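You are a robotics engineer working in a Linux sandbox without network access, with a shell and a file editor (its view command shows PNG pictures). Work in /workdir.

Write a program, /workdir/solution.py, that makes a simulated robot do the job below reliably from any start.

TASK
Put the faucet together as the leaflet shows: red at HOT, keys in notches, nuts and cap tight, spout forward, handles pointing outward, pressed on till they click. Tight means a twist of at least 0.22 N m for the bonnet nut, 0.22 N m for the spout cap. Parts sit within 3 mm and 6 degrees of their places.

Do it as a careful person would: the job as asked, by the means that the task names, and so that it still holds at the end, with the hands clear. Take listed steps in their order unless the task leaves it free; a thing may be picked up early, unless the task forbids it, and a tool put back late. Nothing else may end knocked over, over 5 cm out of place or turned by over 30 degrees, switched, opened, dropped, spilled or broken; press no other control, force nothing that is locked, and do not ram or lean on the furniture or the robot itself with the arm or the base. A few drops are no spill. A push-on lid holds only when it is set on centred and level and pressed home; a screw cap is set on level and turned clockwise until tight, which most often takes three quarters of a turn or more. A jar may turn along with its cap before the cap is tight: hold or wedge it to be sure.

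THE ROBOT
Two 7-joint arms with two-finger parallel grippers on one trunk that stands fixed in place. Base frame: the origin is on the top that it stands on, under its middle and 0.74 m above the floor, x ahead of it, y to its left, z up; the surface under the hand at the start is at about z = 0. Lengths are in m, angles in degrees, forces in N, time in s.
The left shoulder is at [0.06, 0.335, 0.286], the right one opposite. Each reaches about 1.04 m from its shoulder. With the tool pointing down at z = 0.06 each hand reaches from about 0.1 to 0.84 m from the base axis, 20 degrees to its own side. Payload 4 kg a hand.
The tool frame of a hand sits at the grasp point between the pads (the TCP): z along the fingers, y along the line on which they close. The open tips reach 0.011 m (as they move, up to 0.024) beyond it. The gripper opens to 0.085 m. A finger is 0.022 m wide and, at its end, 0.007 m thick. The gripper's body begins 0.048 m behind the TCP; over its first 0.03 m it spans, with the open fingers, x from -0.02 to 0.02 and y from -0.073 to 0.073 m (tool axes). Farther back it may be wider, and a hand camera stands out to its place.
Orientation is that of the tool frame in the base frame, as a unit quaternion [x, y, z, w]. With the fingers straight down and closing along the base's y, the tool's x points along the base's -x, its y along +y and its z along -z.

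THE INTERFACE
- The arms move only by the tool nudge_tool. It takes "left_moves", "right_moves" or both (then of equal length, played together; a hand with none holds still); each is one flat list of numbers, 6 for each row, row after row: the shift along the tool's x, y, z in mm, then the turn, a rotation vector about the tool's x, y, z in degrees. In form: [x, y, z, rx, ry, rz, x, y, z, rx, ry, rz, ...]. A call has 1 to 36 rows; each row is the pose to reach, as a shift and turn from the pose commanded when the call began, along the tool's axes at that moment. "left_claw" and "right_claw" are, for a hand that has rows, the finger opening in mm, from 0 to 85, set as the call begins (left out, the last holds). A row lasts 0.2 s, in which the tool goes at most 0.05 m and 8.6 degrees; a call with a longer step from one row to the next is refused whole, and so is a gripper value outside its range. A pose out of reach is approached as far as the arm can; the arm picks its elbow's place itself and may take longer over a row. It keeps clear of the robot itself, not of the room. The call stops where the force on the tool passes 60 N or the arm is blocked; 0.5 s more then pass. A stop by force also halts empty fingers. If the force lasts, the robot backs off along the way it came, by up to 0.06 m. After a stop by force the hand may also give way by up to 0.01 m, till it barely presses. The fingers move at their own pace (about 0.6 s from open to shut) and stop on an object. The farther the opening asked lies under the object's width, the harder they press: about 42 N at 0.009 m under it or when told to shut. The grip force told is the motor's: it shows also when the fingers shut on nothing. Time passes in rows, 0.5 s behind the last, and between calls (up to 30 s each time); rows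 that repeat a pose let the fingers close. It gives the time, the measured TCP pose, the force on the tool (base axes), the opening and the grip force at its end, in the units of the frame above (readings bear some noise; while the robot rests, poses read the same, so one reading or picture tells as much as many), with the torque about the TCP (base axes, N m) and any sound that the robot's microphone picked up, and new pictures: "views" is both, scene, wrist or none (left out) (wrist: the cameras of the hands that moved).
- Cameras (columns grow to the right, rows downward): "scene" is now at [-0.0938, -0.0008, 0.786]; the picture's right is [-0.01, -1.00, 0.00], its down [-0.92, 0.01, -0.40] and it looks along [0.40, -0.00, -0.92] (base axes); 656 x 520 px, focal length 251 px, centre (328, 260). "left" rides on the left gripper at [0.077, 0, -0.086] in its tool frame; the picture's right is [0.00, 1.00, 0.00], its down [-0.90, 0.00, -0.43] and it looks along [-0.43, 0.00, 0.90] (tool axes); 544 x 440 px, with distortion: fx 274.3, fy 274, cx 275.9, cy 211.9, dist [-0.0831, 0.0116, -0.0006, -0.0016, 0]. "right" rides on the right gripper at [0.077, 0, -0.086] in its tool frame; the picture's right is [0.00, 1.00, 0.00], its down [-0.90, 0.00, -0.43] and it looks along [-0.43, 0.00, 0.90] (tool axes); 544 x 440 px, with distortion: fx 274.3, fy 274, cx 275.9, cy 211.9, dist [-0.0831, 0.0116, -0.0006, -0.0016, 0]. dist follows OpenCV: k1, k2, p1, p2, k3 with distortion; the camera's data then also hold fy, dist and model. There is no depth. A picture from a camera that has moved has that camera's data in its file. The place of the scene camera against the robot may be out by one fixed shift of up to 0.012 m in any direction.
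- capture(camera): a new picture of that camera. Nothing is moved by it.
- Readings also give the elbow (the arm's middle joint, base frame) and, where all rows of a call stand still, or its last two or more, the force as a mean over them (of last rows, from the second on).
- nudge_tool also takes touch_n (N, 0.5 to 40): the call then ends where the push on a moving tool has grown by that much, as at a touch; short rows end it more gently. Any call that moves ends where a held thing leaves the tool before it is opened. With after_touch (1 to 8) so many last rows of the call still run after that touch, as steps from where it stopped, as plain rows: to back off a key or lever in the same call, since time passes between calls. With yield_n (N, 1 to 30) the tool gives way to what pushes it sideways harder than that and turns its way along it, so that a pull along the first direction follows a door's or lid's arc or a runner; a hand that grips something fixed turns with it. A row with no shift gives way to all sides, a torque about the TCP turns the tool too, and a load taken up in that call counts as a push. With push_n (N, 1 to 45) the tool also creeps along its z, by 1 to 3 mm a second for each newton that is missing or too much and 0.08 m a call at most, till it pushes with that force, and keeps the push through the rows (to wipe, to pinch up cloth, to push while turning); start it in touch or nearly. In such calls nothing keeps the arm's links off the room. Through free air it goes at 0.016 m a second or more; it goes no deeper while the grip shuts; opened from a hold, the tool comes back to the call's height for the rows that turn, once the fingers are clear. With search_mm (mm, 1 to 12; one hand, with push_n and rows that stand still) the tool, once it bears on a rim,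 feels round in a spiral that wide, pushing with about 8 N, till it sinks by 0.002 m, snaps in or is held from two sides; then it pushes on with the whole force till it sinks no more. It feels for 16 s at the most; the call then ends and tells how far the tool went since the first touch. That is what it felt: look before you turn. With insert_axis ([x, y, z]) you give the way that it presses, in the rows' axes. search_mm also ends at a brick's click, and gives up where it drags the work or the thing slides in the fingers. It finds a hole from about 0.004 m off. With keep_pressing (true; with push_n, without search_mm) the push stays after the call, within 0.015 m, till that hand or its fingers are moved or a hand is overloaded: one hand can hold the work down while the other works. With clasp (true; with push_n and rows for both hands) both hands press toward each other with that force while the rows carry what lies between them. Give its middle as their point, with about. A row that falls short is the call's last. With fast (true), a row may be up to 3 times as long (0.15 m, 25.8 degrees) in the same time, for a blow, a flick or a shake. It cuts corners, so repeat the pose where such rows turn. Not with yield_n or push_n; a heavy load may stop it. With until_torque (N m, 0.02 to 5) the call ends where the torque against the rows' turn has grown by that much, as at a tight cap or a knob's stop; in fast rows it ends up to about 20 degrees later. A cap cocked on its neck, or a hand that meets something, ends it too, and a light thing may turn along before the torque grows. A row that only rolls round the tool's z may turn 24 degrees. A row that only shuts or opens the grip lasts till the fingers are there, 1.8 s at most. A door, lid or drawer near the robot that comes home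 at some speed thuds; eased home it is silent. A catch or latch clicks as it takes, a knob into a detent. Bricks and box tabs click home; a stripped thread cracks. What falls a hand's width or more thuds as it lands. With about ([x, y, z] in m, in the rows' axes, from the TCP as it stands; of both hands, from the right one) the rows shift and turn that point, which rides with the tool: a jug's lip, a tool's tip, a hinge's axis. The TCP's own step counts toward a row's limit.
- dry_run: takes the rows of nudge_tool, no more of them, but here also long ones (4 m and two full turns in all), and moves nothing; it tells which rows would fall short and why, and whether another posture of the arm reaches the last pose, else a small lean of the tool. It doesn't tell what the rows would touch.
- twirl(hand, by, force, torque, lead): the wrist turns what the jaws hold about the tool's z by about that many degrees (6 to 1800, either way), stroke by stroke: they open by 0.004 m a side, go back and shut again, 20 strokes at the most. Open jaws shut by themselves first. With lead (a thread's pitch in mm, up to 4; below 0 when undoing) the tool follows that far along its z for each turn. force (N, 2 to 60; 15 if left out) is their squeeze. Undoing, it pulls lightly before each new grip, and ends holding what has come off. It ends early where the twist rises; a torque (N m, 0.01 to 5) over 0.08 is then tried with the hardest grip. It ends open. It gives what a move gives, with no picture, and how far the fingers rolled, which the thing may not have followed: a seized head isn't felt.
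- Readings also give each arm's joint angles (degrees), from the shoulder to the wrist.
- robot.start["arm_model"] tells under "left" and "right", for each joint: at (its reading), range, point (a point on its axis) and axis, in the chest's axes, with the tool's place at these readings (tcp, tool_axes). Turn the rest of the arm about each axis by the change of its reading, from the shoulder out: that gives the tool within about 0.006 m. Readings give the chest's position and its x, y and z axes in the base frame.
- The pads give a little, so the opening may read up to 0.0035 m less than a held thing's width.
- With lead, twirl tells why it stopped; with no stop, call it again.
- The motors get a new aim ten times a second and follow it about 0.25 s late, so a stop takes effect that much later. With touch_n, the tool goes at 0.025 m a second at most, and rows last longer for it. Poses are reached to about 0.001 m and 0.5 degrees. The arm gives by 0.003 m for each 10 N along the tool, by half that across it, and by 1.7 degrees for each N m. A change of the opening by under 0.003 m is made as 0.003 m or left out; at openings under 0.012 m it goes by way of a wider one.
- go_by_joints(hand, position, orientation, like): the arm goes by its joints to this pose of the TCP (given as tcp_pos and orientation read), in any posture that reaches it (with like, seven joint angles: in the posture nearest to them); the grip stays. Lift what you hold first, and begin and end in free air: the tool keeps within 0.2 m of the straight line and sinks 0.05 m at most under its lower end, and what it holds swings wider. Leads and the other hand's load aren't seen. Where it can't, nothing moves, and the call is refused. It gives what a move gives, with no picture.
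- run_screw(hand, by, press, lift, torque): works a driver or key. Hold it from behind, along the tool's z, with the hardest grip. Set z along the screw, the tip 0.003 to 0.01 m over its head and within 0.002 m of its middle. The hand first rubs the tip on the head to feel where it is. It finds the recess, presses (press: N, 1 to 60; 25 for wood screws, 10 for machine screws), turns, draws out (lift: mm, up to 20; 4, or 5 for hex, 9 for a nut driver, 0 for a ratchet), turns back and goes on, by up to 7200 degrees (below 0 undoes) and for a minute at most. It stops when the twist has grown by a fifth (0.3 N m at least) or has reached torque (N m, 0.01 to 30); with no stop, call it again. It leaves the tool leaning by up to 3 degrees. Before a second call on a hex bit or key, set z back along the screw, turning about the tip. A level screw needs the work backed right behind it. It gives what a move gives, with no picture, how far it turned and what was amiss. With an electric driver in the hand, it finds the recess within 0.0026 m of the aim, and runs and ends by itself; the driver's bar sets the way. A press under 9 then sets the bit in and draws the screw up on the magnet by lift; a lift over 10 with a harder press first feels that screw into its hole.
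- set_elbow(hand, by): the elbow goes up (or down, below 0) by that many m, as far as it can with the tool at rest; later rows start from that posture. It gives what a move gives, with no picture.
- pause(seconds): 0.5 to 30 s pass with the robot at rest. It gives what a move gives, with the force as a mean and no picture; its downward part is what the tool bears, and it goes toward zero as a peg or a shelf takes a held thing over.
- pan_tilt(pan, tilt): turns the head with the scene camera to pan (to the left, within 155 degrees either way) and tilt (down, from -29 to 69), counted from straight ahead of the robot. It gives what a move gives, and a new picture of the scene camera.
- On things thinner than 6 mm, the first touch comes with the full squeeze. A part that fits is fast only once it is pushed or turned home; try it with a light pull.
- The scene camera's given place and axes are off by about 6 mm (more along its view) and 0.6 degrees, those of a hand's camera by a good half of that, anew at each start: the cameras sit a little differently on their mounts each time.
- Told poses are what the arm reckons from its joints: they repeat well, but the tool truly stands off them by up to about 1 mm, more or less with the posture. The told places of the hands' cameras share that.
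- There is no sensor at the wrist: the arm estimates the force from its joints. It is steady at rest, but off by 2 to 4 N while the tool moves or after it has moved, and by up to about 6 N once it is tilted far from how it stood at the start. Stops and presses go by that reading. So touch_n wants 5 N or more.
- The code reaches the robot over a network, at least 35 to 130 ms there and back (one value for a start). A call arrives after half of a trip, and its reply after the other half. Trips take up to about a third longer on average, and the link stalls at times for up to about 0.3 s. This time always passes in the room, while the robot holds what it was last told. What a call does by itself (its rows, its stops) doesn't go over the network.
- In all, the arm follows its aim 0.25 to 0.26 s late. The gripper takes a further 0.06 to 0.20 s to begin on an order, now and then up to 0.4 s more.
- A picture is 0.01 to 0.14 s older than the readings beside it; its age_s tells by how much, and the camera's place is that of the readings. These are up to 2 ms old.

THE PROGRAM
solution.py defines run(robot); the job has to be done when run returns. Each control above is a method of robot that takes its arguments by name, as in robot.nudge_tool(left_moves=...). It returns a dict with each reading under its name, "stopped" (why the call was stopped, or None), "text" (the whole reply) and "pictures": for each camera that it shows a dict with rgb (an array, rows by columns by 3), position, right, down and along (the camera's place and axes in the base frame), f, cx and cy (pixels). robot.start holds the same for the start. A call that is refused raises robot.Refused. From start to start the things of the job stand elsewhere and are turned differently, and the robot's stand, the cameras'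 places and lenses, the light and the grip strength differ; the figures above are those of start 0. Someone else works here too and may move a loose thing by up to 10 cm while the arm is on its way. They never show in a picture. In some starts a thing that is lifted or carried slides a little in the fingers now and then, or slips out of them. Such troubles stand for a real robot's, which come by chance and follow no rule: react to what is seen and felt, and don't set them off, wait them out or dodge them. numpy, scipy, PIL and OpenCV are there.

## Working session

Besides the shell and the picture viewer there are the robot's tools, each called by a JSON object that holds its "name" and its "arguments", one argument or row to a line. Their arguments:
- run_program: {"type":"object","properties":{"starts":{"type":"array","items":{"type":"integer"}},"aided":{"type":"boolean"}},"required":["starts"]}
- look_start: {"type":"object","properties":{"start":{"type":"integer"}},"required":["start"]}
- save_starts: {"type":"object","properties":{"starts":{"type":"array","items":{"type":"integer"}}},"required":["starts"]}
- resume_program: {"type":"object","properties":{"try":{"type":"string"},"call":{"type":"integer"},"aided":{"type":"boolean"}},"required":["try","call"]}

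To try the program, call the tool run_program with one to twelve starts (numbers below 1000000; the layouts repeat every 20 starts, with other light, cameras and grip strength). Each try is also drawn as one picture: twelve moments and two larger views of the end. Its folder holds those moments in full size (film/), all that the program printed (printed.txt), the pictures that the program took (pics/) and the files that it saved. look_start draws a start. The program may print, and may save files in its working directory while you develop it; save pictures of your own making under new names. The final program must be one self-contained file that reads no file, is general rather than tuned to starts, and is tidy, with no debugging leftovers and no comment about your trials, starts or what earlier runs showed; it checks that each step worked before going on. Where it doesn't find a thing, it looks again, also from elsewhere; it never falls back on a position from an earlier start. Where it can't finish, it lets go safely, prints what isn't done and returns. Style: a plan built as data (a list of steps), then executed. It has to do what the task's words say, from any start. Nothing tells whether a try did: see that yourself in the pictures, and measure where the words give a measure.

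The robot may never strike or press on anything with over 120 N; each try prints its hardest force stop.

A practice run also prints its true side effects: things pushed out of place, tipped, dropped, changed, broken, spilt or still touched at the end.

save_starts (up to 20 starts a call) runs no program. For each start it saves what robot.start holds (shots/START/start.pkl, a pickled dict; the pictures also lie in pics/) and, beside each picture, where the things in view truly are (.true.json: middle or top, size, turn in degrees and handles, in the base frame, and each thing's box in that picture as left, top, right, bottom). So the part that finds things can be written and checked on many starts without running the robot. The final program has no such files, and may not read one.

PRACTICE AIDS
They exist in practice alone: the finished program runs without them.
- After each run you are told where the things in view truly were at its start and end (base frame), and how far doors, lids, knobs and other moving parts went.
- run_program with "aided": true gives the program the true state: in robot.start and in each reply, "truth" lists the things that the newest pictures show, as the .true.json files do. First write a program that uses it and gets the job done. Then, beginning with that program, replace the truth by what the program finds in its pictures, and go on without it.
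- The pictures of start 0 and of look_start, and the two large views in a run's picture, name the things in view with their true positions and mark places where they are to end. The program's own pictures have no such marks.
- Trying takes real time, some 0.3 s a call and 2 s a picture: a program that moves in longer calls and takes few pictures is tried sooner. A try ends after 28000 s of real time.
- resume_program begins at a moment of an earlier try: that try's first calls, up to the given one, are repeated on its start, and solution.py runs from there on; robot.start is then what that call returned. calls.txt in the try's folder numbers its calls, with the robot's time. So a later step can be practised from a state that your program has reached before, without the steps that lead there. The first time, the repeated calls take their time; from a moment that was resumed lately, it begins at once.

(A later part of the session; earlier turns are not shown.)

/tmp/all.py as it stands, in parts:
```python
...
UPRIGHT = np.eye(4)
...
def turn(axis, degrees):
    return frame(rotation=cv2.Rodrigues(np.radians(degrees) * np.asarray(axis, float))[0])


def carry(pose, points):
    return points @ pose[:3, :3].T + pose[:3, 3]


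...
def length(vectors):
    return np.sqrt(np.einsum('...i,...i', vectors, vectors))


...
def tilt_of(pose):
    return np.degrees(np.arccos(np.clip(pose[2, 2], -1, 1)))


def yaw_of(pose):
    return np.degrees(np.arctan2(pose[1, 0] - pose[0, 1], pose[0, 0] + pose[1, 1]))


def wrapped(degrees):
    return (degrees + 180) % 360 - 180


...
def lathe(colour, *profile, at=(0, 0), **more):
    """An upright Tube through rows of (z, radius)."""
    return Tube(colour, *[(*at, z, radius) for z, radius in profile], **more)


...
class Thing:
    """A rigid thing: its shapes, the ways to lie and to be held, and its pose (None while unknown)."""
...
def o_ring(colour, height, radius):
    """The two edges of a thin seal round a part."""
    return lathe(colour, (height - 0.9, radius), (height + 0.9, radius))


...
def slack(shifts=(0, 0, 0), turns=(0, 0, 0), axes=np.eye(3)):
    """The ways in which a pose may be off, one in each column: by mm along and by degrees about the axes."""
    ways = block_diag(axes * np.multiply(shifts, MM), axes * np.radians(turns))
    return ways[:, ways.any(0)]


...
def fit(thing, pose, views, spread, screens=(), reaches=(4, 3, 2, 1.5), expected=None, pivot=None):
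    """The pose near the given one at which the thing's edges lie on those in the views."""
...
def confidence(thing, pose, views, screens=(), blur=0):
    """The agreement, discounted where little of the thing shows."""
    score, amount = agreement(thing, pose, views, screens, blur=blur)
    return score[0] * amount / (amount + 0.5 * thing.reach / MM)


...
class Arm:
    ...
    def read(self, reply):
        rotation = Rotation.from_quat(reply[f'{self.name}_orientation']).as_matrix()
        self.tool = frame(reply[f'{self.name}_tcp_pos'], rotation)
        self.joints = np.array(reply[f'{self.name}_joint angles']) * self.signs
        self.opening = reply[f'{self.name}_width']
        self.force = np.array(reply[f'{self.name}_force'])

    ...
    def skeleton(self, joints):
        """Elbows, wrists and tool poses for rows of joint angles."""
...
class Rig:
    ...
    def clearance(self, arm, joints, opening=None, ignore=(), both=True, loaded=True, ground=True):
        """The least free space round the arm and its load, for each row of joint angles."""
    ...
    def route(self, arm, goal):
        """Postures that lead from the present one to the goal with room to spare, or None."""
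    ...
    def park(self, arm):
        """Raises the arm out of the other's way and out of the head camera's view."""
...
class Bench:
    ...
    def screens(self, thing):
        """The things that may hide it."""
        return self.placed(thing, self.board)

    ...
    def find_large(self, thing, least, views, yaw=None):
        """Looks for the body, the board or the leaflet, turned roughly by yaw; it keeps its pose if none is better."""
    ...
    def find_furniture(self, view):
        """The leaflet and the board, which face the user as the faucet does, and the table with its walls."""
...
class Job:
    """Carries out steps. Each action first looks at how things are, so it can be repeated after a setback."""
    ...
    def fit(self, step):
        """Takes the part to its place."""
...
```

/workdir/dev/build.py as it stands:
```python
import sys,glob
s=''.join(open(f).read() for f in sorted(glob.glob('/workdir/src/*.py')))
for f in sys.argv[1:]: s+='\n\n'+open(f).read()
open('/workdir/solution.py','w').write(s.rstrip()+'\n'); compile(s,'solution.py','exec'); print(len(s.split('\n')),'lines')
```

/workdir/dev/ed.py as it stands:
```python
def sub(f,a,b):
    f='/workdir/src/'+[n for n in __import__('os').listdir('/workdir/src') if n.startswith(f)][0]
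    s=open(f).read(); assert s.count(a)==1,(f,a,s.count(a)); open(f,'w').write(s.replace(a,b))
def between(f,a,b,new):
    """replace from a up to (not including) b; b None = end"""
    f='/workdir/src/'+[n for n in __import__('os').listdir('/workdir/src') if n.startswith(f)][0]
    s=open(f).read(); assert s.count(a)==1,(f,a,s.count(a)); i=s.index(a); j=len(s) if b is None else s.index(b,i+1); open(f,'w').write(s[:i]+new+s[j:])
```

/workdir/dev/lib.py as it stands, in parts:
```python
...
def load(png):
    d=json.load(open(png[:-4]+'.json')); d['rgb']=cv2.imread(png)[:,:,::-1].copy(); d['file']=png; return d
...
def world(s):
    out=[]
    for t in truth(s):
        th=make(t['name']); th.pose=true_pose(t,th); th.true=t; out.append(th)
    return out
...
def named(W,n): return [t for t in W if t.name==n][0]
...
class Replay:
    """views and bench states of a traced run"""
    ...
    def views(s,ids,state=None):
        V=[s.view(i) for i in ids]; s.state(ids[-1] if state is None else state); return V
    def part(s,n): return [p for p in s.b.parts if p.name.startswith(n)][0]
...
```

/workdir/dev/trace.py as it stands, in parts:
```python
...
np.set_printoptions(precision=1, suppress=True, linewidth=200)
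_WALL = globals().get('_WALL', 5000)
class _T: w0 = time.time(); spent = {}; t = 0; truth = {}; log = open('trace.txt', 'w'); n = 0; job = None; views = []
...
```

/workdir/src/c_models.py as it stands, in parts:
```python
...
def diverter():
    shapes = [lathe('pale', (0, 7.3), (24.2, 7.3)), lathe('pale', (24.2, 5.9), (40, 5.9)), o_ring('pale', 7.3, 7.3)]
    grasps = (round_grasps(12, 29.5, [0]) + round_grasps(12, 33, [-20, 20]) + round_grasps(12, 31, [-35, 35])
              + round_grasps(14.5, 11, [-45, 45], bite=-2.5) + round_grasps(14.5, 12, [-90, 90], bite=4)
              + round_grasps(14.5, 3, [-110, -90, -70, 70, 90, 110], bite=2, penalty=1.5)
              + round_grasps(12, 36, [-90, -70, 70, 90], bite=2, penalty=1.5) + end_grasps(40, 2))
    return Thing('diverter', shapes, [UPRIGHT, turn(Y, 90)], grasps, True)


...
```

View /tmp/a.png

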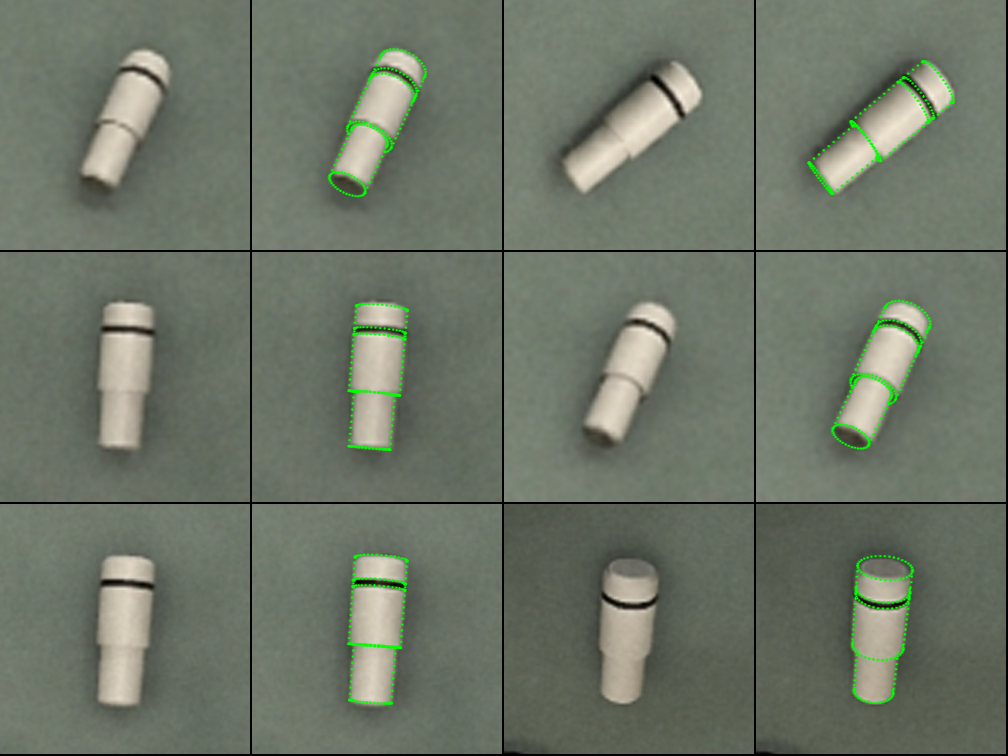

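```bash
cd /workdir && cat > /tmp/t79.py <<'E'
exec(open('/workdir/dev/lib.py').read())
import re
cases=[]
for run in sorted(glob.glob('/workdir/runs/01[67]_start*')):
    for l in open(run+'/trace.txt'):
        m=re.search(r'inspect diverter ((v\d+ )+)(\S+) at .* err\[(.*)\] tilt (\d+)/(\d+)',l)
        if m and abs(int(m[5])-int(m[6]))<10: cases.append((os.path.basename(run),[int(x[1:]) for x in m[1].split()]))
mods=[[lathe('pale', (0, 7.3), (24.2, 7.3)), lathe('pale', (24.2, 5.9), (40, 5.9)), o_ring('pale', 7.3, 7.3)],
 [lathe('pale', (0, 7.3), (24.2, 7.3)), lathe('pale', (24.2, 5.9), (40, 5.9),rims=(-1,)), o_ring('pale', 7.3, 7.3)],
 [lathe('pale', (0, 5.8),(1.8, 7.3), (24.2, 7.3)), lathe('pale', (24.2, 5.9), (40, 5.9),rims=(-1,)), o_ring('pale', 7.3, 7.3)],
 [lathe('pale', (0, 5.8),(1.8, 7.3), (24.2, 7.3)), lathe('pale', (24.2, 5.9), (39,5.9),(40, 5.1),rims=(-1,)), o_ring('pale', 7.3, 7.3)]]
D=[Thing('diverter',m,[UPRIGHT, turn(Y, 90)],(),True) for m in mods]; S=[]
for run,ids in cases:
    R=Replay(run); V=R.views(ids[:2],min(ids[-1]+1,len(R.S)-1)); d=R.part('div'); p=d.pose
    if p is None: continue
    sc=R.b.screens(d); s=[confidence(t,fit(t,p,V,slack((1,1,1),(3,3,3)),sc,(2,1.5)),V,sc) for t in D]; S.append(s); print(run,ids,round(tilt_of(p)),round(p[2,3]*1000),np.array(s))
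print(np.mean(S,0))
E
python3 /tmp/t79.py
```

```text
016_start12 [81, 82] 0 0 [0.71 0.72 0.73 0.75]
016_start12 [85, 86] 0 114 [0.69 0.68 0.69 0.69]
016_start14 [63, 64] 0 0 [0.69 0.7  0.71 0.73]
016_start14 [67, 68] 0 115 [0.72 0.7  0.7  0.74]
016_start16 [82, 83] 0 9 [0.66 0.67 0.68 0.7 ]
016_start16 [86, 87] 0 116 [0.76 0.75 0.76 0.77]
016_start4 [38, 39] 0 0 [0.65 0.66 0.67 0.7 ]
016_start4 [42, 43] 0 113 [0.75 0.74 0.74 0.78]
016_start6 [58, 59] 0 9 [0.66 0.67 0.67 0.71]
016_start6 [62, 63] 0 112 [0.76 0.76 0.76 0.78]
016_start9 [62, 63] 0 0 [0.58 0.59 0.6  0.64]
016_start9 [66, 67] 0 115 [0.73 0.74 0.74 0.75]
017_start1 [106, 107] 0 -1 [0.65 0.65 0.66 0.69]
017_start1 [137, 136] 9 -2 [0.21 0.2  0.2  0.19]
017_start1 [140, 141] 0 0 [0.7  0.7  0.7  0.71]
017_start1 [144, 145] 0 114 [0.71 0.71 0.71 0.74]
017_start13 [103, 104] 0 0 [0.73 0.73 0.73 0.75]
017_start13 [113, 112] 2 -17 [0.36 0.35 0.34 0.35]
017_start13 [118, 119] 90 7 [0.67 0.68 0.69 0.7 ]
017_start13 [125, 124] 90 7 [0.66 0.67 0.67 0.69]
017_start13 [130, 131] 90 7 [0.68 0.69 0.69 0.7 ]
017_start13 [135, 134] 90 7 [0.54 0.57 0.57 0.57]
017_start13 [138, 139] 0 0 [0.73 0.74 0.76 0.75]
017_start13 [142, 143] 0 113 [0.74 0.74 0.74 0.75]
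017_start15 [87, 88] 0 0 [0.67 0.67 0.69 0.7 ]
017_start17 [117, 118] 0 9 [0.65 0.64 0.65 0.67]
017_start17 [126, 125, 124, 123] 102 19 [0.54 0.57 0.55 0.54]
017_start3 [81, 82] 0 9 [0.64 0.65 0.66 0.69]
017_start3 [111, 110] 117 15 [0.15 0.16 0.18 0.21]
017_start3 [116, 115] 90 8 [0.57 0.62 0.65 0.66]
017_start3 [121, 120] 90 8 [0.56 0.62 0.65 0.66]
017_start8 [82, 81] 0 0 [0.62 0.62 0.63 0.66]
017_start8 [114, 113, 112, 111] 124 30 [0.41 0.42 0.43 0.43]
017_start8 [121, 120, 119, 118] 90 7 [0.62 0.64 0.67 0.68]
[0.62 0.63 0.64 0.65]
```

```bash
cd /workdir && python3 - <<'E'
exec(open('/workdir/dev/ed.py').read())
sub('c','''    shapes = [lathe('pale', (0, 7.3), (24.2, 7.3)), lathe('pale', (24.2, 5.9), (40, 5.9)), o_ring('pale', 7.3, 7.3)]
''','''    shapes = [lathe('pale', (0, 5.8), (1.8, 7.3), (24.2, 7.3)), o_ring('pale', 7.3, 7.3),
              lathe('pale', (24.2, 5.9), (39, 5.9), (40, 5.1), rims=(-1,))]
''')
E
sed -i "s/globals().get('_WALL', 5000)/globals().get('_WALL', 5400)/" dev/trace.py; python3 dev/build.py dev/trace.py && python3 -m pyflakes solution.py 2>&1 | head; cat /tmp/t15.py | head -30; echo 0:60 | xargs python3 /tmp/t77.py
```

```text
2241 lines
python3.13: No module named pyflakes
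import sys; sys.path.insert(0,'/tmp')
from t13 import *
GO={'red cartridge':(SEAT_Y,72,-90),'blue cartridge':(-SEAT_Y,72,90),'diverter':(0,114,0),'bearing ring':(0,86,0),'spout':(0,80,180),'spout cap':(0,134,0),'red handle':(SEAT_Y,114.7,90),'blue handle':(-SEAT_Y,114.7,-90)}
ONLY=[(0,'blue '),(1,'spout'),(1,'blue '),(3,'blue '),(9,'red c'),(14,'beari'),(14,'blue '),(10,'beari'),(13,'beari'),(4,'beari'),(8,'beari'),(7,'spout'),(18,'spout'),(3,'spout'),(0,'spout')]
def tb(s):
    W=world(s); b=Bench(Fake(s),parts()); B=named(W,'faucet body').pose; b.body.pose=B; b.board.pose=named(W,'board').pose; b.leaflet.pose=named(W,'leaflet').pose
    b.table=Thing('table',[Block('table',(-500,300),(-900,700),(-1,0))]); b.table.pose=B
    b.room.walls=[np.r_[B[:3,i],B[:3,i]@B[:3,3]+d] for i,d in ((0,.295),(1,.695))]
    f=[x for x in (s,s+20) if os.path.exists(f'/tmp/poses{x}.pkl')]; P=pickle.load(open(f'/tmp/poses{f[0]}.pkl','rb')) if f else [None]*10
    for t,p in zip(b.parts,P):
        tr=[x for x in W if x.name==t.name and not hasattr(x,'used')]
        if tr:
            tr[0].used=1; t.pose=p if p is not None and tr[0].true['tilt'] else b.at_rest(t,tr[0].pose)
            if s==0 and t.name=='blue handle': t.pose=frame([.1,.17,0])@turn(Z,90)@shift(-.027,-.017)@t.rests[2]
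        elif t.name=='diverter': t.pose=frame([.095,0,0] if s==0 else [.11,.02,0])
    return b
if __name__=='__main__':
  for s in map(int,sys.argv[1:]):
    b=tb(s); print(s,end=' '); T0=time.time(); P=b.parts
    for t,y in [(P[3],0),(P[4],0),(P[6],SEAT_Y),(P[7],-SEAT_Y),(P[9],0),(P[8],0),(P[0],0),(P[5],0),(P[1],0),(P[2],0)]:
        y,z,yaw=GO.get(t.name,(y,92,0)); goal=b.body.pose@shift(0,y*MM,z*MM)@turn(Z,yaw); o=''
        if len(ONLY) and (s,t.name[:5]) not in ONLY and t.name!='diverter': t.pose=goal; continue
        if t.pose is None: print(t.name,'unknown',end=' | '); continue
        try:
            for k in range(4):
                m=Planner(b,t).next_move(goal)
                if not m: raise Setback()
                o+=f'{m.arm.name[0].upper()}{m.cost:.0f}'+(' ' if m.final else f'>{tilt_of(m.target):.0f} '); t.pose=b.at_rest(t,m.target)
                if m.final: break
        except Setback as e: o+='FAIL'
0:60 59 ['bonnet nut'] [(array([ 0.5, -0.6, -1.2]), 90, 90)] 5 views 16
```

{"name": "run_program", "arguments": {
  "starts": [101,105,107,108,110,113,115,117,118]
}}

```text
start 101: the program ran to its end; ended at 1216 s after 402 calls; force stops 0; side effects: none; picture: runs/018_start101/film.png
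truly, at the start (base frame, m): red cartridge middle [0.095, 0.091, 0.031], turned 138.0 degrees; blue cartridge middle [0.365, 0.044, 0.04], turned -34.0 degrees; diverter valve middle [0.29, -0.069, 0.02], turned 49.0 degrees; bearing ring middle [0.139, -0.067, 0.004], turned -114.0 degrees; spout middle [0.314, 0.365, 0.016], turned 180.0 degrees; bonnet nut middle [0.421, 0.05, 0.021], turned -148.0 degrees; hot handle middle [0.416, 0.19, 0.026], turned 0.0 degrees; bonnet nut middle [0.373, 0.115, 0.021], turned 90.0 degrees; cold handle middle [0.248, 0.227, 0.026], turned -176.0 degrees; spout cap middle [0.297, 0.115, 0.026], turned 90.0 degrees; leaflet middle [0.599, 0.157, 0.133], turned -91.0 degrees; faucet body middle [0.4, -0.21, 0.071], turned -90.0 degrees; faucet parts board middle [0.335, 0.15, 0.031], turned -90.0 degrees
truly, at the end (base frame, m): red cartridge middle [0.401, -0.11, 0.103], turned -89.0 degrees; spout middle [0.312, -0.21, 0.13], turned -90.0 degrees; bonnet nut middle [0.4, -0.108, 0.1], turned -172.0 degrees; hot handle middle [0.4, -0.081, 0.13], turned -90.0 degrees; bonnet nut middle [0.401, -0.311, 0.1], turned -55.0 degrees; cold handle middle [0.401, -0.338, 0.13], turned 90.0 degrees; spout cap middle [0.4, -0.21, 0.147], turned 102.0 degrees
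bonnet nut tight at HOT: the right arm was stopped: stopped (right hand): the held thing left the tool; the commanded pose is now the measured one
spout over the post: the left arm was stopped: stopped (left hand): the held thing left the tool; the commanded pose is now the measured one
The faucet is put together.

start 105: the program ran to its end; ended at 977 s after 326 calls; force stops 0; side effects: none; picture: runs/018_start105/film.png
truly, at the start (base frame, m): red cartridge middle [0.058, -0.113, 0.031], turned 139.0 degrees; blue cartridge middle [0.25, 0.07, 0.04], turned 101.0 degrees; diverter valve middle [0.438, 0.013, 0.029], turned -44.0 degrees; bearing ring middle [0.198, -0.13, 0.004], turned -132.0 degrees; spout middle [0.356, 0.265, 0.059], turned -90.0 degrees; bonnet nut middle [0.443, 0.083, 0.021], turned -178.0 degrees; hot handle middle [0.416, 0.19, 0.026], turned 0.0 degrees; bonnet nut middle [0.384, 0.05, 0.021], turned 172.0 degrees; cold handle middle [0.218, 0.18, 0.026], turned -166.0 degrees; spout cap middle [0.297, 0.115, 0.026], turned 90.0 degrees; leaflet middle [0.594, 0.13, 0.133], turned -90.0 degrees; faucet body middle [0.4, -0.21, 0.071], turned -90.0 degrees; faucet parts board middle [0.335, 0.15, 0.031], turned -90.0 degrees
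truly, at the end (base frame, m): spout middle [0.312, -0.208, 0.13], turned -92.0 degrees; bonnet nut middle [0.4, -0.311, 0.1], turned 87.0 degrees; hot handle middle [0.401, -0.082, 0.13], turned -90.0 degrees; bonnet nut middle [0.401, -0.108, 0.1], turned 149.0 degrees; cold handle middle [0.401, -0.338, 0.13], turned 90.0 degrees; spout cap middle [0.4, -0.21, 0.147], turned 69.0 degrees
The faucet is put together.

start 107: the program ran to its end; ended at 1119 s after 360 calls; force stops 0; side effects: none; picture: runs/018_start107/film.png
truly, at the start (base frame, m): red cartridge middle [0.082, 0.155, 0.031], turned 150.0 degrees; blue cartridge middle [0.274, 0.025, 0.031], turned -159.0 degrees; diverter valve middle [0.295, -0.023, 0.02], turned -154.0 degrees; bearing ring middle [0.158, 0.057, 0.004], turned -92.0 degrees; spout middle [0.331, 0.446, 0.037], turned -130.0 degrees; bonnet nut middle [0.434, 0.238, 0.021], turned 33.0 degrees; hot handle middle [0.408, 0.306, 0.026], turned 9.0 degrees; bonnet nut middle [0.372, 0.188, 0.021], turned -9.0 degrees; cold handle middle [0.274, 0.292, 0.026], turned 0.0 degrees; spout cap middle [0.216, 0.213, 0.026], turned 65.0 degrees; faucet body middle [0.4, -0.11, 0.071], turned -90.0 degrees; faucet parts board middle [0.329, 0.252, 0.031], turned -90.0 degrees; leaflet middle [0.594, 0.23, 0.133], turned -90.0 degrees
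truly, at the end (base frame, m): bearing ring middle [0.4, -0.11, 0.076], turned -95.0 degrees; spout middle [0.312, -0.111, 0.13], turned -90.0 degrees; bonnet nut middle [0.4, -0.212, 0.1], turned -64.0 degrees; hot handle middle [0.4, 0.019, 0.13], turned -90.0 degrees; bonnet nut middle [0.4, -0.009, 0.1], turned -24.0 degrees; cold handle middle [0.401, -0.239, 0.13], turned 90.0 degrees; spout cap middle [0.4, -0.11, 0.147], turned 70.0 degrees
blue handle clicked on at COLD, outward: the blue handle did not come along
The faucet is put together.

start 108: the program ran to its end; ended at 1066 s after 341 calls; force stops 0; side effects: none; picture: runs/018_start108/film.png
truly, at the start (base frame, m): red cartridge middle [0.137, 0.166, 0.031], turned 146.0 degrees; blue cartridge middle [0.222, 0.073, 0.031], turned 19.0 degrees; diverter valve middle [0.435, 0.448, 0.02], turned 15.0 degrees; bearing ring middle [0.184, 0.296, 0.011], turned -104.0 degrees; spout middle [0.356, 0.365, 0.059], turned -90.0 degrees; bonnet nut middle [0.435, 0.209, 0.021], turned 45.0 degrees; hot handle middle [0.44, 0.287, 0.026], turned 0.0 degrees; bonnet nut middle [0.356, 0.166, 0.021], turned 34.0 degrees; cold handle middle [0.28, 0.29, 0.026], turned 0.0 degrees; spout cap middle [0.235, 0.153, 0.026], turned 99.0 degrees; faucet body middle [0.4, -0.11, 0.071], turned -90.0 degrees; leaflet middle [0.598, 0.208, 0.133], turned -90.0 degrees; faucet parts board middle [0.335, 0.25, 0.031], turned -90.0 degrees
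truly, at the end (base frame, m): bearing ring middle [0.401, -0.11, 0.076], turned 121.0 degrees; spout middle [0.312, -0.11, 0.13], turned -90.0 degrees; bonnet nut middle [0.4, -0.212, 0.1], turned -53.0 degrees; hot handle middle [0.4, 0.018, 0.13], turned -90.0 degrees; bonnet nut middle [0.4, -0.009, 0.1], turned 8.0 degrees; cold handle middle [0.4, -0.238, 0.13], turned 90.0 degrees; spout cap middle [0.4, -0.11, 0.147], turned 66.0 degrees
The faucet is put together.

start 110: the program ran to its end; ended at 1302 s after 481 calls; force stops 0; side effects: none; picture: runs/018_start110/film.png
truly, at the start (base frame, m): red cartridge middle [0.117, 0.018, 0.031], turned -100.0 degrees; blue cartridge middle [0.429, 0.357, 0.031], turned 172.0 degrees; diverter valve middle [0.176, -0.115, 0.02], turned 98.0 degrees; bearing ring middle [0.378, -0.014, 0.009], turned -3.0 degrees; spout middle [0.356, 0.265, 0.059], turned -90.0 degrees; bonnet nut middle [0.454, 0.068, 0.021], turned -55.0 degrees; hot handle middle [0.416, 0.19, 0.026], turned 0.0 degrees; bonnet nut middle [0.385, 0.116, 0.021], turned 4.0 degrees; cold handle middle [0.291, 0.15, 0.026], turned -13.0 degrees; spout cap middle [0.208, 0.124, 0.026], turned 93.0 degrees; faucet body middle [0.4, -0.21, 0.071], turned -90.0 degrees; leaflet middle [0.594, 0.13, 0.133], turned -90.0 degrees; faucet parts board middle [0.335, 0.15, 0.031], turned -90.0 degrees
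truly, at the end (base frame, m): spout middle [0.312, -0.21, 0.13], turned -91.0 degrees; bonnet nut middle [0.4, -0.108, 0.1], turned -120.0 degrees; hot handle middle [0.4, -0.082, 0.13], turned -90.0 degrees; bonnet nut middle [0.4, -0.311, 0.1], turned -93.0 degrees; cold handle middle [0.399, -0.338, 0.13], turned 90.0 degrees; spout cap middle [0.4, -0.21, 0.147], turned 14.0 degrees
bearing ring over the post: the left hand met something on its way to the bearing ring
blue handle clicked on at COLD, outward: the right hand met something on its way to the blue handle
blue handle clicked on at COLD, outward: the blue handle does not go on
The faucet is put together.

start 113: the program ran to its end; ended at 1045 s after 352 calls; force stops 0; side effects: none; picture: runs/018_start113/film.png
truly, at the start (base frame, m): red cartridge middle [0.64, 0.582, 0.031], turned 103.0 degrees; blue cartridge middle [0.322, 0.252, 0.031], turned 12.0 degrees; diverter valve middle [0.267, 0.545, 0.02], turned 118.0 degrees; bearing ring middle [0.461, 0.57, 0.009], turned -164.0 degrees; spout middle [0.652, 0.501, 0.059], turned -135.0 degrees; bonnet nut middle [0.544, 0.292, 0.021], turned 160.0 degrees; hot handle middle [0.641, 0.406, 0.026], turned -45.0 degrees; bonnet nut middle [0.557, 0.383, 0.021], turned 45.0 degrees; cold handle middle [0.545, 0.502, 0.026], turned -45.0 degrees; spout cap middle [0.504, 0.437, 0.026], turned 45.0 degrees; faucet body middle [0.347, 0.134, 0.071], turned -135.0 degrees; faucet parts board middle [0.555, 0.435, 0.031], turned -135.0 degrees; leaflet middle [0.737, 0.249, 0.133], turned -135.0 degrees
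truly, at the end (base frame, m): bearing ring middle [0.347, 0.133, 0.076], turned -151.0 degrees; spout middle [0.285, 0.198, 0.13], turned -137.0 degrees; bonnet nut middle [0.418, 0.206, 0.1], turned 92.0 degrees; hot handle middle [0.437, 0.225, 0.13], turned -135.0 degrees; bonnet nut middle [0.275, 0.062, 0.1], turned -7.0 degrees; cold handle middle [0.256, 0.044, 0.13], turned 45.0 degrees; spout cap middle [0.347, 0.134, 0.147], turned -23.0 degrees
blue handle clicked on at COLD, outward: the left arm was stopped: stopped (left hand): the held thing left the tool; the commanded pose is now the measured one
The faucet is put together.

start 115: the program ran to its end; ended at 0 s after 0 calls; force stops 0; side effects: none; picture: runs/018_start115/film.png
truly, at the start (base frame, m): red cartridge middle [0.17, -0.198, 0.031], turned 153.0 degrees; blue cartridge middle [0.243, 0.03, 0.04], turned -72.0 degrees; diverter valve middle [0.414, 0.302, 0.02], turned -176.0 degrees; bearing ring middle [0.335, 0.34, 0.004], turned 103.0 degrees; spout middle [0.356, 0.215, 0.059], turned -90.0 degrees; bonnet nut middle [0.424, 0.04, 0.021], turned 96.0 degrees; hot handle middle [0.416, 0.14, 0.026], turned 0.0 degrees; bonnet nut middle [0.358, 0.056, 0.021], turned -54.0 degrees; cold handle middle [0.28, 0.14, 0.026], turned 0.0 degrees; spout cap middle [0.297, 0.065, 0.026], turned 90.0 degrees; faucet body middle [0.4, -0.26, 0.071], turned -90.0 degrees; leaflet middle [0.6, 0.063, 0.133], turned -90.0 degrees; faucet parts board middle [0.335, 0.1, 0.031], turned -90.0 degrees
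truly, at the end (base frame, m): red cartridge middle [0.17, -0.198, 0.031], turned 153.0 degrees; blue cartridge middle [0.243, 0.03, 0.04], turned -72.0 degrees; diverter valve middle [0.414, 0.302, 0.02], turned -176.0 degrees; bearing ring middle [0.335, 0.34, 0.004], turned 103.0 degrees; spout middle [0.356, 0.215, 0.059], turned -90.0 degrees; bonnet nut middle [0.424, 0.04, 0.021], turned 96.0 degrees; hot handle middle [0.416, 0.14, 0.026], turned 0.0 degrees; bonnet nut middle [0.358, 0.056, 0.021], turned -54.0 degrees; cold handle middle [0.28, 0.14, 0.026], turned 0.0 degrees; spout cap middle [0.297, 0.065, 0.026], turned 90.0 degrees; faucet body middle [0.4, -0.26, 0.071], turned -90.0 degrees; leaflet middle [0.6, 0.063, 0.133], turned -90.0 degrees; faucet parts board middle [0.335, 0.1, 0.031], turned -90.0 degrees
find the faucet and its parts: no place to park the left arm
find the faucet and its parts: no place to park the left arm
find the faucet and its parts: no place to park the left arm
find the faucet and its parts: no place to park the left arm
find the faucet and its parts: no place to park the left arm
find the faucet and its parts: no place to park the left arm
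find the faucet and its parts: no place to park the left arm
find the faucet and its parts: no place to park the left arm
find the faucet and its parts: no place to park the left arm
find the faucet and its parts: no place to park the left arm
hands clear: no place to park the left arm
hands clear: no place to park the left arm
hands clear: no place to park the left arm
hands clear: no place to park the left arm
hands clear: no place to park the left arm
hands clear: no place to park the left arm
hands clear: no place to park the left arm
hands clear: no place to park the left arm
hands clear: no place to park the left arm
hands clear: no place to park the left arm
Not done: find the faucet and its parts; red cartridge into HOT, key in the notch; blue cartridge into COLD, key in the notch; bonnet nut tight at HOT; bonnet nut tight at COLD; diverter into the post; bearing ring over the post; spout over the post; spout cap tight; spout forward; red handle clicked on at HOT, outward; blue handle clicked on at COLD, outward

start 117: the program ran to its end; ended at 1005 s after 334 calls; force stops 0; side effects: none; picture: runs/018_start117/film.png
truly, at the start (base frame, m): red cartridge middle [0.115, 0.098, 0.031], turned 134.0 degrees; blue cartridge middle [0.349, -0.069, 0.031], turned -49.0 degrees; diverter valve middle [0.195, -0.012, 0.029], turned -144.0 degrees; bearing ring middle [0.249, -0.123, 0.004], turned -38.0 degrees; spout middle [0.356, 0.215, 0.059], turned -90.0 degrees; bonnet nut middle [0.411, -0.02, 0.021], turned 58.0 degrees; hot handle middle [0.416, 0.14, 0.026], turned 0.0 degrees; bonnet nut middle [0.334, -0.001, 0.021], turned -61.0 degrees; cold handle middle [0.28, 0.14, 0.026], turned 0.0 degrees; spout cap middle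 [0.225, 0.08, 0.026], turned 20.0 degrees; leaflet middle [0.601, 0.128, 0.133], turned -90.0 degrees; faucet body middle [0.4, -0.26, 0.071], turned -90.0 degrees; faucet parts board middle [0.335, 0.1, 0.031], turned -90.0 degrees
truly, at the end (base frame, m): red cartridge middle [0.399, -0.16, 0.103], turned -91.0 degrees; blue cartridge middle [0.399, -0.36, 0.103], turned 91.0 degrees; diverter valve middle [0.4, -0.261, 0.134], turned -177.0 degrees; bearing ring middle [0.4, -0.26, 0.076], turned -39.0 degrees; spout middle [0.311, -0.259, 0.13], turned -91.0 degrees; bonnet nut middle [0.4, -0.158, 0.1], turned 37.0 degrees; hot handle middle [0.399, -0.131, 0.13], turned -89.0 degrees; bonnet nut middle [0.4, -0.361, 0.1], turned -120.0 degrees; cold handle middle [0.399, -0.389, 0.13], turned 89.0 degrees; spout cap middle [0.4, -0.26, 0.147], turned -101.0 degrees
The faucet is put together.

start 118: the program ran to its end; ended at 1140 s after 361 calls; force stops 0; side effects: none; picture: runs/018_start118/film.png
truly, at the start (base frame, m): red cartridge middle [0.288, 0.059, 0.04], turned 78.0 degrees; blue cartridge middle [0.17, -0.13, 0.031], turned 157.0 degrees; diverter valve middle [0.328, 0.049, 0.029], turned -155.0 degrees; bearing ring middle [0.137, -0.022, 0.004], turned 173.0 degrees; spout middle [0.366, 0.342, 0.036], turned -27.0 degrees; bonnet nut middle [0.456, 0.082, 0.021], turned 138.0 degrees; hot handle middle [0.416, 0.19, 0.026], turned 0.0 degrees; bonnet nut middle [0.388, 0.088, 0.021], turned -103.0 degrees; cold handle middle [0.28, 0.19, 0.026], turned 0.0 degrees; spout cap middle [0.265, 0.129, 0.026], turned -65.0 degrees; faucet body middle [0.4, -0.21, 0.071], turned -90.0 degrees; faucet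 parts board middle [0.335, 0.15, 0.031], turned -90.0 degrees; leaflet middle [0.596, 0.138, 0.133], turned -89.0 degrees
truly, at the end (base frame, m): red cartridge middle [0.401, -0.11, 0.103], turned -90.0 degrees; spout middle [0.312, -0.21, 0.13], turned -91.0 degrees; bonnet nut middle [0.4, -0.311, 0.1], turned 7.0 degrees; hot handle middle [0.401, -0.081, 0.13], turned -90.0 degrees; bonnet nut middle [0.4, -0.108, 0.1], turned -156.0 degrees; cold handle middle [0.4, -0.339, 0.13], turned 90.0 degrees; spout cap middle [0.4, -0.21, 0.147], turned -135.0 degrees
bonnet nut tight at HOT: the bonnet nut did not come along
The faucet is put together.
```

```bash
cd /workdir; ls runs/018_start115 runs/018_start115/pics; for s in 101 105 107 108 110 113 117 118; do echo == $s; tail -1 runs/018_start$s/trace.txt | cut -c1-60; grep -c . runs/018_start$s/trace.txt; grep "twirl\|snap" runs/018_start$s/trace.txt | cut -c1-140; done; cat runs/018_start115/pics/000_scene.json | head -c 600
```

```text
runs/018_start115:
film
film.png
pics
printed.txt
solution.py
trace.txt
views.pkl

runs/018_start115/pics:
000_left.json
000_left.png
000_right.json
000_right.png
000_scene.json
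000_scene.png
== 101
1216.2 #402 END wall 2231 cpu 296 {'go_by_joints': [139.0, 5
143
 410.4 #134     twirl None  1000.0
 435.6 #135     twirl the twist at the wrist rose to the torque asked for  95.0
 563.5 #168     twirl None  830.0
 602.4 #169     twirl the twist at the wrist rose to the torque asked for  270.0
1048.9 #328     twirl None  930.0
1075.4 #329     twirl the twist at the wrist rose to the torque asked for  143.0
1150.9 #366     nudge_tool None snap  [-2.1, -2.2, 19.6]
1209.7 #399     nudge_tool None snap  [-4.2, -0.7, 20.4]
1216.2 #402 END wall 2231 cpu 296 {'go_by_joints': [139.0, 575.0, 602.0], 'pan_tilt': [3.0, 6.0, 3.0], 'capture': [102.0, 132.0, 0.0], 'nudg
== 105
 977.2 #326 END wall 1968 cpu 220 {'go_by_joints': [107.0, 4
123
 340.8 #107     twirl None  920.0
 367.5 #108     twirl the twist at the wrist rose to the torque asked for  143.0
 489.9 #139     twirl None  960.0
 515.9 #140     twirl the twist at the wrist rose to the torque asked for  119.0
 808.0 #252     twirl None  930.0
 834.8 #253     twirl the twist at the wrist rose to the torque asked for  143.0
 909.9 #290     nudge_tool None snap  [-5.0, -2.5, 20.0]
 970.8 #323     nudge_tool None snap  [-3.6, -1.0, 21.0]
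 977.2 #326 END wall 1968 cpu 220 {'go_by_joints': [107.0, 455.0, 418.0], 'pan_tilt': [1.0, 3.0, 1.0], 'capture': [84.0, 112.0, 0.0], 'nudge
== 107
1119.1 #360 END wall 2043 cpu 295 {'go_by_joints': [128.0, 4
129
 371.9 #108     twirl None  1030.0
 408.7 #109     twirl the twist at the wrist rose to the torque asked for  180.0
 543.3 #145     twirl None  960.0
 569.1 #146     twirl the twist at the wrist rose to the torque asked for  119.0
 883.6 #262     twirl None  980.0
 909.3 #263     twirl the twist at the wrist rose to the torque asked for  119.0
 984.4 #301     nudge_tool None snap  [-6.2, 3.7, 19.8]
1113.7 #358     nudge_tool None snap  [-4.1, 0.8, 19.7]
1119.1 #360 END wall 2043 cpu 295 {'go_by_joints': [128.0, 481.0, 543.0], 'pan_tilt': [2.0, 4.0, 2.0], 'capture': [89.0, 112.0, 0.0], 'nudge
== 108
1066.0 #338 END wall 1919 cpu 164 {'go_by_joints': [121.0, 5
123
 334.4 #103     twirl None  910.0
 398.5 #104     twirl the twist at the wrist rose to the torque asked for  540.0
 528.8 #138     twirl None  920.0
 557.5 #139     twirl the twist at the wrist rose to the torque asked for  177.0
 889.3 #261     twirl None  1030.0
 912.9 #262     twirl the twist at the wrist rose to the torque asked for  53.0
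 981.8 #299     nudge_tool None snap  [-2.6, 2.0, 19.2]
1060.4 #336     nudge_tool None snap  [-4.2, -1.8, 19.9]
1066.0 #338 END wall 1919 cpu 164 {'go_by_joints': [121.0, 513.0, 482.0], 'pan_tilt': [1.0, 3.0, 1.0], 'capture': [82.0, 101.0, 0.0], 'nudge
== 110
1302.3 #481 END wall 2577 cpu 334 {'go_by_joints': [143.0, 6
221
 350.4 #113     twirl None  1030.0
 373.8 #114     twirl the twist at the wrist rose to the torque asked for  53.0
 490.7 #146     twirl None  900.0
 526.9 #147     twirl the twist at the wrist rose to the torque asked for  192.0
 889.7 #287     twirl None  1030.0
 914.2 #288     twirl the twist at the wrist rose to the torque asked for  61.0
 980.3 #324     nudge_tool None snap  [-1.4, -2.9, 20.3]
1296.1 #478     nudge_tool None snap  [-4.4, 0.2, 20.9]
1302.3 #481 END wall 2577 cpu 334 {'go_by_joints': [143.0, 632.0, 584.0], 'pan_tilt': [4.0, 10.0, 4.0], 'capture': [131.0, 167.0, 0.0], 'nud
== 113
1044.5 #352 END wall 1803 cpu 168 {'go_by_joints': [111.0, 4
133
 346.7 #107     twirl None  990.0
 372.1 #108     twirl the twist at the wrist rose to the torque asked for  95.0
 495.1 #139     twirl None  1010.0
 519.1 #140     twirl the twist at the wrist rose to the torque asked for  71.0
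 823.5 #256     twirl None  980.0
 849.1 #257     twirl the twist at the wrist rose to the torque asked for  96.0
 918.8 #293     nudge_tool None snap  [-4.3, 1.3, 20.3]
1037.7 #349     nudge_tool None snap  [-3.7, 3.0, 19.2]
1044.5 #352 END wall 1803 cpu 168 {'go_by_joints': [111.0, 438.0, 459.0], 'pan_tilt': [2.0, 4.0, 2.0], 'capture': [93.0, 123.0, 0.0], 'nudge
== 117
1005.4 #334 END wall 1950 cpu 197 {'go_by_joints': [116.0, 4
123
 345.9 #109     twirl None  1030.0
 370.2 #110     twirl the twist at the wrist rose to the torque asked for  68.0
 497.3 #142     twirl None  1030.0
 521.7 #143     twirl the twist at the wrist rose to the torque asked for  62.0
 824.3 #260     twirl None  890.0
 860.8 #261     twirl the twist at the wrist rose to the torque asked for  193.0
 936.1 #297     nudge_tool None snap  [-3.8, -1.0, 19.8]
 999.3 #331     nudge_tool None snap  [-2.9, 0.5, 20.3]
1005.4 #334 END wall 1950 cpu 197 {'go_by_joints': [116.0, 483.0, 451.0], 'pan_tilt': [1.0, 3.0, 1.0], 'capture': [84.0, 110.0, 0.0], 'nudge
== 118
1140.4 #361 END wall 2182 cpu 370 {'go_by_joints': [123.0, 5
139
 465.9 #137     twirl None  890.0
 502.4 #138     twirl the twist at the wrist rose to the torque asked for  193.0
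 633.9 #171     twirl None  1000.0
 659.3 #172     twirl the twist at the wrist rose to the torque asked for  95.0
 968.0 #286     twirl None  1030.0
 991.5 #287     twirl the twist at the wrist rose to the torque asked for  60.0
1066.2 #324     nudge_tool None snap  [-3.2, -3.8, 19.1]
1134.0 #358     nudge_tool None snap  [-2.5, -0.9, 21.5]
1140.4 #361 END wall 2182 cpu 370 {'go_by_joints': [123.0, 523.0, 553.0], 'pan_tilt': [2.0, 4.0, 2.0], 'capture': [92.0, 117.0, 0.0], 'nudge
{"position": [-0.0867, -0.0019, 0.7918], "right": [-0.0271, -0.9996, 0.0], "down": [-0.8795, 0.0239, -0.4753], "along": [0.4751, -0.0129, -0.8798], "f": 296.5, "cx": 328.0, "cy": 260.0, "age_s": 0.046}
```

View /workdir/runs/018_start115/film.png

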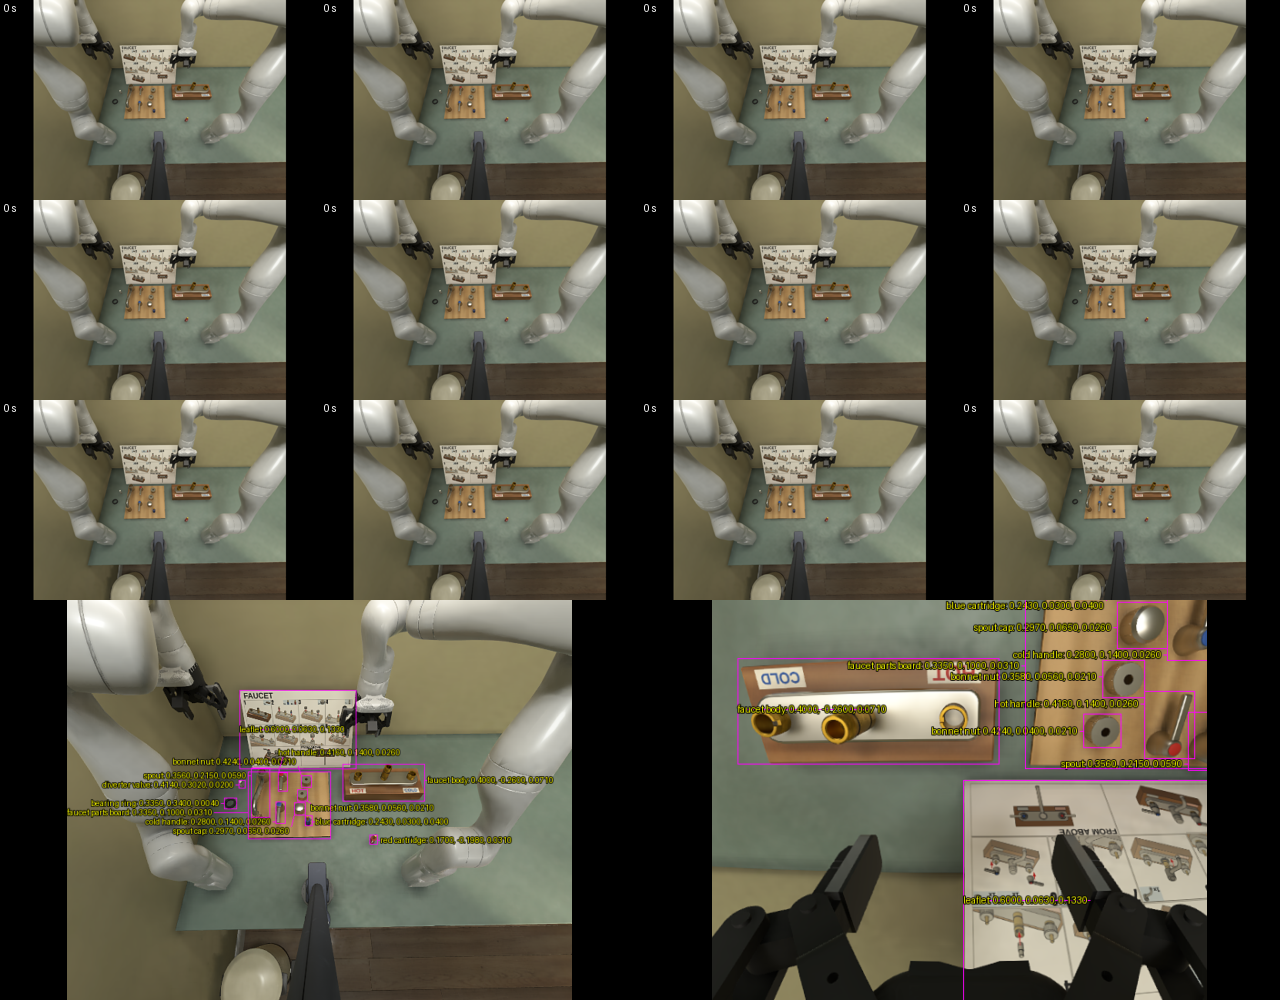

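{"name": "save_starts", "arguments": {
  "starts": [115,135,155,175,137,157,177,131,151,122,142,133,136,139,126,124,129,132,134,123]
}}

```text
shots/115: start.pkl, pics/000_scene.true.json, pics/000_right.true.json, pics/000_left.true.json
shots/135: start.pkl, pics/000_scene.true.json, pics/000_right.true.json, pics/000_left.true.json
shots/155: start.pkl, pics/000_scene.true.json, pics/000_right.true.json, pics/000_left.true.json
shots/175: start.pkl, pics/000_scene.true.json, pics/000_right.true.json, pics/000_left.true.json
shots/137: start.pkl, pics/000_scene.true.json, pics/000_right.true.json, pics/000_left.true.json
shots/157: start.pkl, pics/000_scene.true.json, pics/000_right.true.json, pics/000_left.true.json
shots/177: start.pkl, pics/000_scene.true.json, pics/000_right.true.json, pics/000_left.true.json
shots/131: start.pkl, pics/000_scene.true.json, pics/000_right.true.json, pics/000_left.true.json
shots/151: start.pkl, pics/000_scene.true.json, pics/000_right.true.json, pics/000_left.true.json
shots/122: start.pkl, pics/000_scene.true.json, pics/000_right.true.json, pics/000_left.true.json
shots/142: start.pkl, pics/000_scene.true.json, pics/000_right.true.json, pics/000_left.true.json
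shots/133: start.pkl, pics/000_scene.true.json, pics/000_right.true.json, pics/000_left.true.json
shots/136: start.pkl, pics/000_scene.true.json, pics/000_right.true.json, pics/000_left.true.json
shots/139: start.pkl, pics/000_scene.true.json, pics/000_right.true.json, pics/000_left.true.json
shots/126: start.pkl, pics/000_scene.true.json, pics/000_right.true.json, pics/000_left.true.json
shots/124: start.pkl, pics/000_scene.true.json, pics/000_right.true.json, pics/000_left.true.json
shots/129: start.pkl, pics/000_scene.true.json, pics/000_right.true.json, pics/000_left.true.json
shots/132: start.pkl, pics/000_scene.true.json, pics/000_right.true.json, pics/000_left.true.json
shots/134: start.pkl, pics/000_scene.true.json, pics/000_right.true.json, pics/000_left.true.json
shots/123: start.pkl, pics/000_scene.true.json, pics/000_right.true.json, pics/000_left.true.json
```

```bash
cd /workdir && cat > /tmp/t80.py <<'E'
exec(open('/workdir/dev/lib.py').read())
class F:
    def __init__(s,k): s.start=pickle.load(open(f'/workdir/shots/{k}/start.pkl','rb'))
for k in map(int,sys.argv[1:]):
    b=Job(F(k)).bench; W=world(k); t0=time.time(); rig=b.rig
    e=lambda t:'%.0f/%.0f'%(1000*length(carry(t.pose-named(W,t.name).pose,t.middle)[:2]),wrapped(yaw_of(t.pose)-yaw_of(named(W,t.name).pose))) if t.pose is not None else 'None'
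    if not b.find_large(b.body,0.5,b.views): print(k,'no body'); continue
    b.find_furniture(b.views[0]); B=named(W,'faucet body').pose
    o=[k,e(b.body),e(b.board),e(b.leaflet),'walls',[(int(round(np.degrees(np.arctan2(w[1],w[0]))-yaw_of(B))),int(1000*(w[3]-w[:3]@B[:3,3]))) for w in b.room.walls]]
    def fr(arm,goal):
        r=rig.route(arm,goal); arm.joints=goal; arm.tool=arm.skeleton(goal[None])[2][0]; o.append(f'{arm.name[0]}{len(r)}')
    rig.follow_route=fr
    o+=['start gaps',[int(1000*rig.clearance(a,a.joints[None])[0]) for a in rig.arms]]
    try:
        for arm in sorted(rig.arms, key=lambda arm: -arm.tool[2, 3]): rig.park(arm)
    except Setback as s: o.append(str(s))
    print(*o,'%.0fs'%(time.time()-t0),flush=True)
E
ls shots | xargs -P 2 -n 20 python3 /tmp/t80.py | sort -n
```

```text
0 10/-0 14/-0 15/2 walls [(0, 303), (90, 703)] start gaps [43, 50] l2 r2 7s
1 7/-0 2/0 10/3 walls [(0, 302), (90, 690)] start gaps [9, 50] l2 r2 6s
2 5/0 7/1 10/-1 walls [(0, 284), (90, 697), (-90, 642)] start gaps [40, 50] l2 r2 7s
3 12/0 9/0 7/4 walls [(0, 300), (90, 690), (-90, 679)] start gaps [-3, 50] r2 l2 8s
4 6/0 4/0 6/-1 walls [(0, 291), (90, 696)] start gaps [2, 50] r2 l2 7s
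5 21/-0 16/0 23/3 walls [(0, 310), (90, 683), (-90, 998)] start gaps [50, 50] r2 l2 7s
6 9/-1 15/-0 21/2 walls [(-1, 308), (89, 713)] start gaps [50, 50] l2 r2 7s
7 14/-1 28/-1 45/-5 walls [(-1, 308), (89, 726)] start gaps [26, 50] l2 r2 7s
8 13/0 13/-0 8/-0 walls [(0, 291), (90, 697)] start gaps [10, 50] l2 r2 7s
9 5/1 2/-0 2/0 walls [(1, 299), (91, 692), (-89, 593)] start gaps [23, 50] r2 l2 7s
10 8/-0 14/1 15/-0 walls [(0, 293), (90, 709), (-90, 576)] start gaps [50, 50] r2 l2 7s
11 9/0 8/0 12/1 walls [(0, 303), (90, 688)] start gaps [14, 50] l2 r2 6s
12 13/-0 9/0 12/-1 walls [(0, 279), (90, 699)] start gaps [11, 50] l2 r2 6s
13 12/0 23/0 23/3 walls [(0, 297), (90, 720)] start gaps [50, 50] l2 r2 7s
14 4/0 7/0 5/1 walls [(0, 291), (90, 697), (-90, 546)] start gaps [50, 50] r2 l2 7s
15 10/1 37/1 8/1 walls [(1, 305), (91, 684), (-89, 841)] start gaps [-14, 50] r2 l3 6s
16 2/0 5/0 5/-0 walls [(0, 293), (90, 690)] start gaps [50, 50] l2 r2 6s
17 5/-0 36/-0 8/1 walls [(0, 299), (90, 688)] start gaps [36, 50] r2 l3 8s
18 13/-0 11/-0 18/-0 walls [(0, 305), (90, 690), (-90, 655)] start gaps [41, 50] l2 r2 6s
19 10/-0 12/-0 9/0 walls [(0, 291), (90, 705)] start gaps [50, 50] l2 r2 7s
115 7/-1 2/-0 8/-1 walls [(-1, 282), (89, 645), (-91, 730)] start gaps [-15, 50] no place to park the left arm 6s
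122 15/0 14/1 11/-0 walls [(0, 300), (90, 704), (-90, 527)] start gaps [50, 50] l2 r2 6s
123 5/-0 5/0 9/0 walls [(0, 300), (90, 690), (-90, 529)] start gaps [7, 50] r2 l2 6s
124 11/1 11/1 17/1 walls [(1, 281), (91, 699), (-89, 718)] start gaps [-3, 50] r2 l2 7s
126 12/0 11/0 10/-0 walls [(0, 301), (90, 700)] start gaps [50, 50] r2 l2 7s
129 7/-1 42/-1 6/-2 walls [(-1, 286), (89, 690)] start gaps [50, 50] l2 r2 6s
131 6/-0 7/0 3/0 walls [(0, 289), (90, 698), (-90, 633)] start gaps [17, 50] r2 l2 7s
132 4/-1 8/-1 9/-2 walls [(-1, 293), (89, 697)] start gaps [41, 50] l2 r2 7s
133 7/-0 14/-0 23/3 walls [(0, 313), (90, 709)] start gaps [50, 50] r2 l2 7s
134 2/-0 4/-0 10/-1 walls [(0, 290), (90, 704)] start gaps [28, 50] r2 l2 7s
135 7/-0 9/2 19/2 walls [(0, 308), (90, 702), (-90, 679)] start gaps [39, 50] r2 l2 6s
136 10/0 16/0 36/-2 walls [(0, 309), (90, 708)] start gaps [50, 50] l2 r3 7s
137 6/0 5/-0 7/-1 walls [(0, 285), (90, 696)] start gaps [20, 50] r2 l2 6s
139 18/0 16/0 18/1 walls [(0, 316), (90, 686)] start gaps [50, 50] r2 l2 6s
142 3/-0 2/0 8/-2 walls [(0, 301), (90, 693)] start gaps [9, 50] l2 r2 6s
151 11/-0 9/-0 14/-1 walls [(0, 278), (90, 674)] start gaps [-23, 50] r2 l2 6s
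155 8/0 8/1 12/-1 walls [(0, 302), (90, 699)] start gaps [32, 50] r2 l2 6s
157 11/0 31/1 12/1 walls [(0, 311), (90, 699), (-90, 574)] start gaps [32, 50] r2 l2 6s
175 5/0 7/1 0/0 walls [(0, 293), (90, 686), (-90, 539)] start gaps [23, 50] r2 l2 5s
177 4/0 34/0 5/2 walls [(0, 298), (90, 695)] start gaps [38, 50] l2 r2 6s
```

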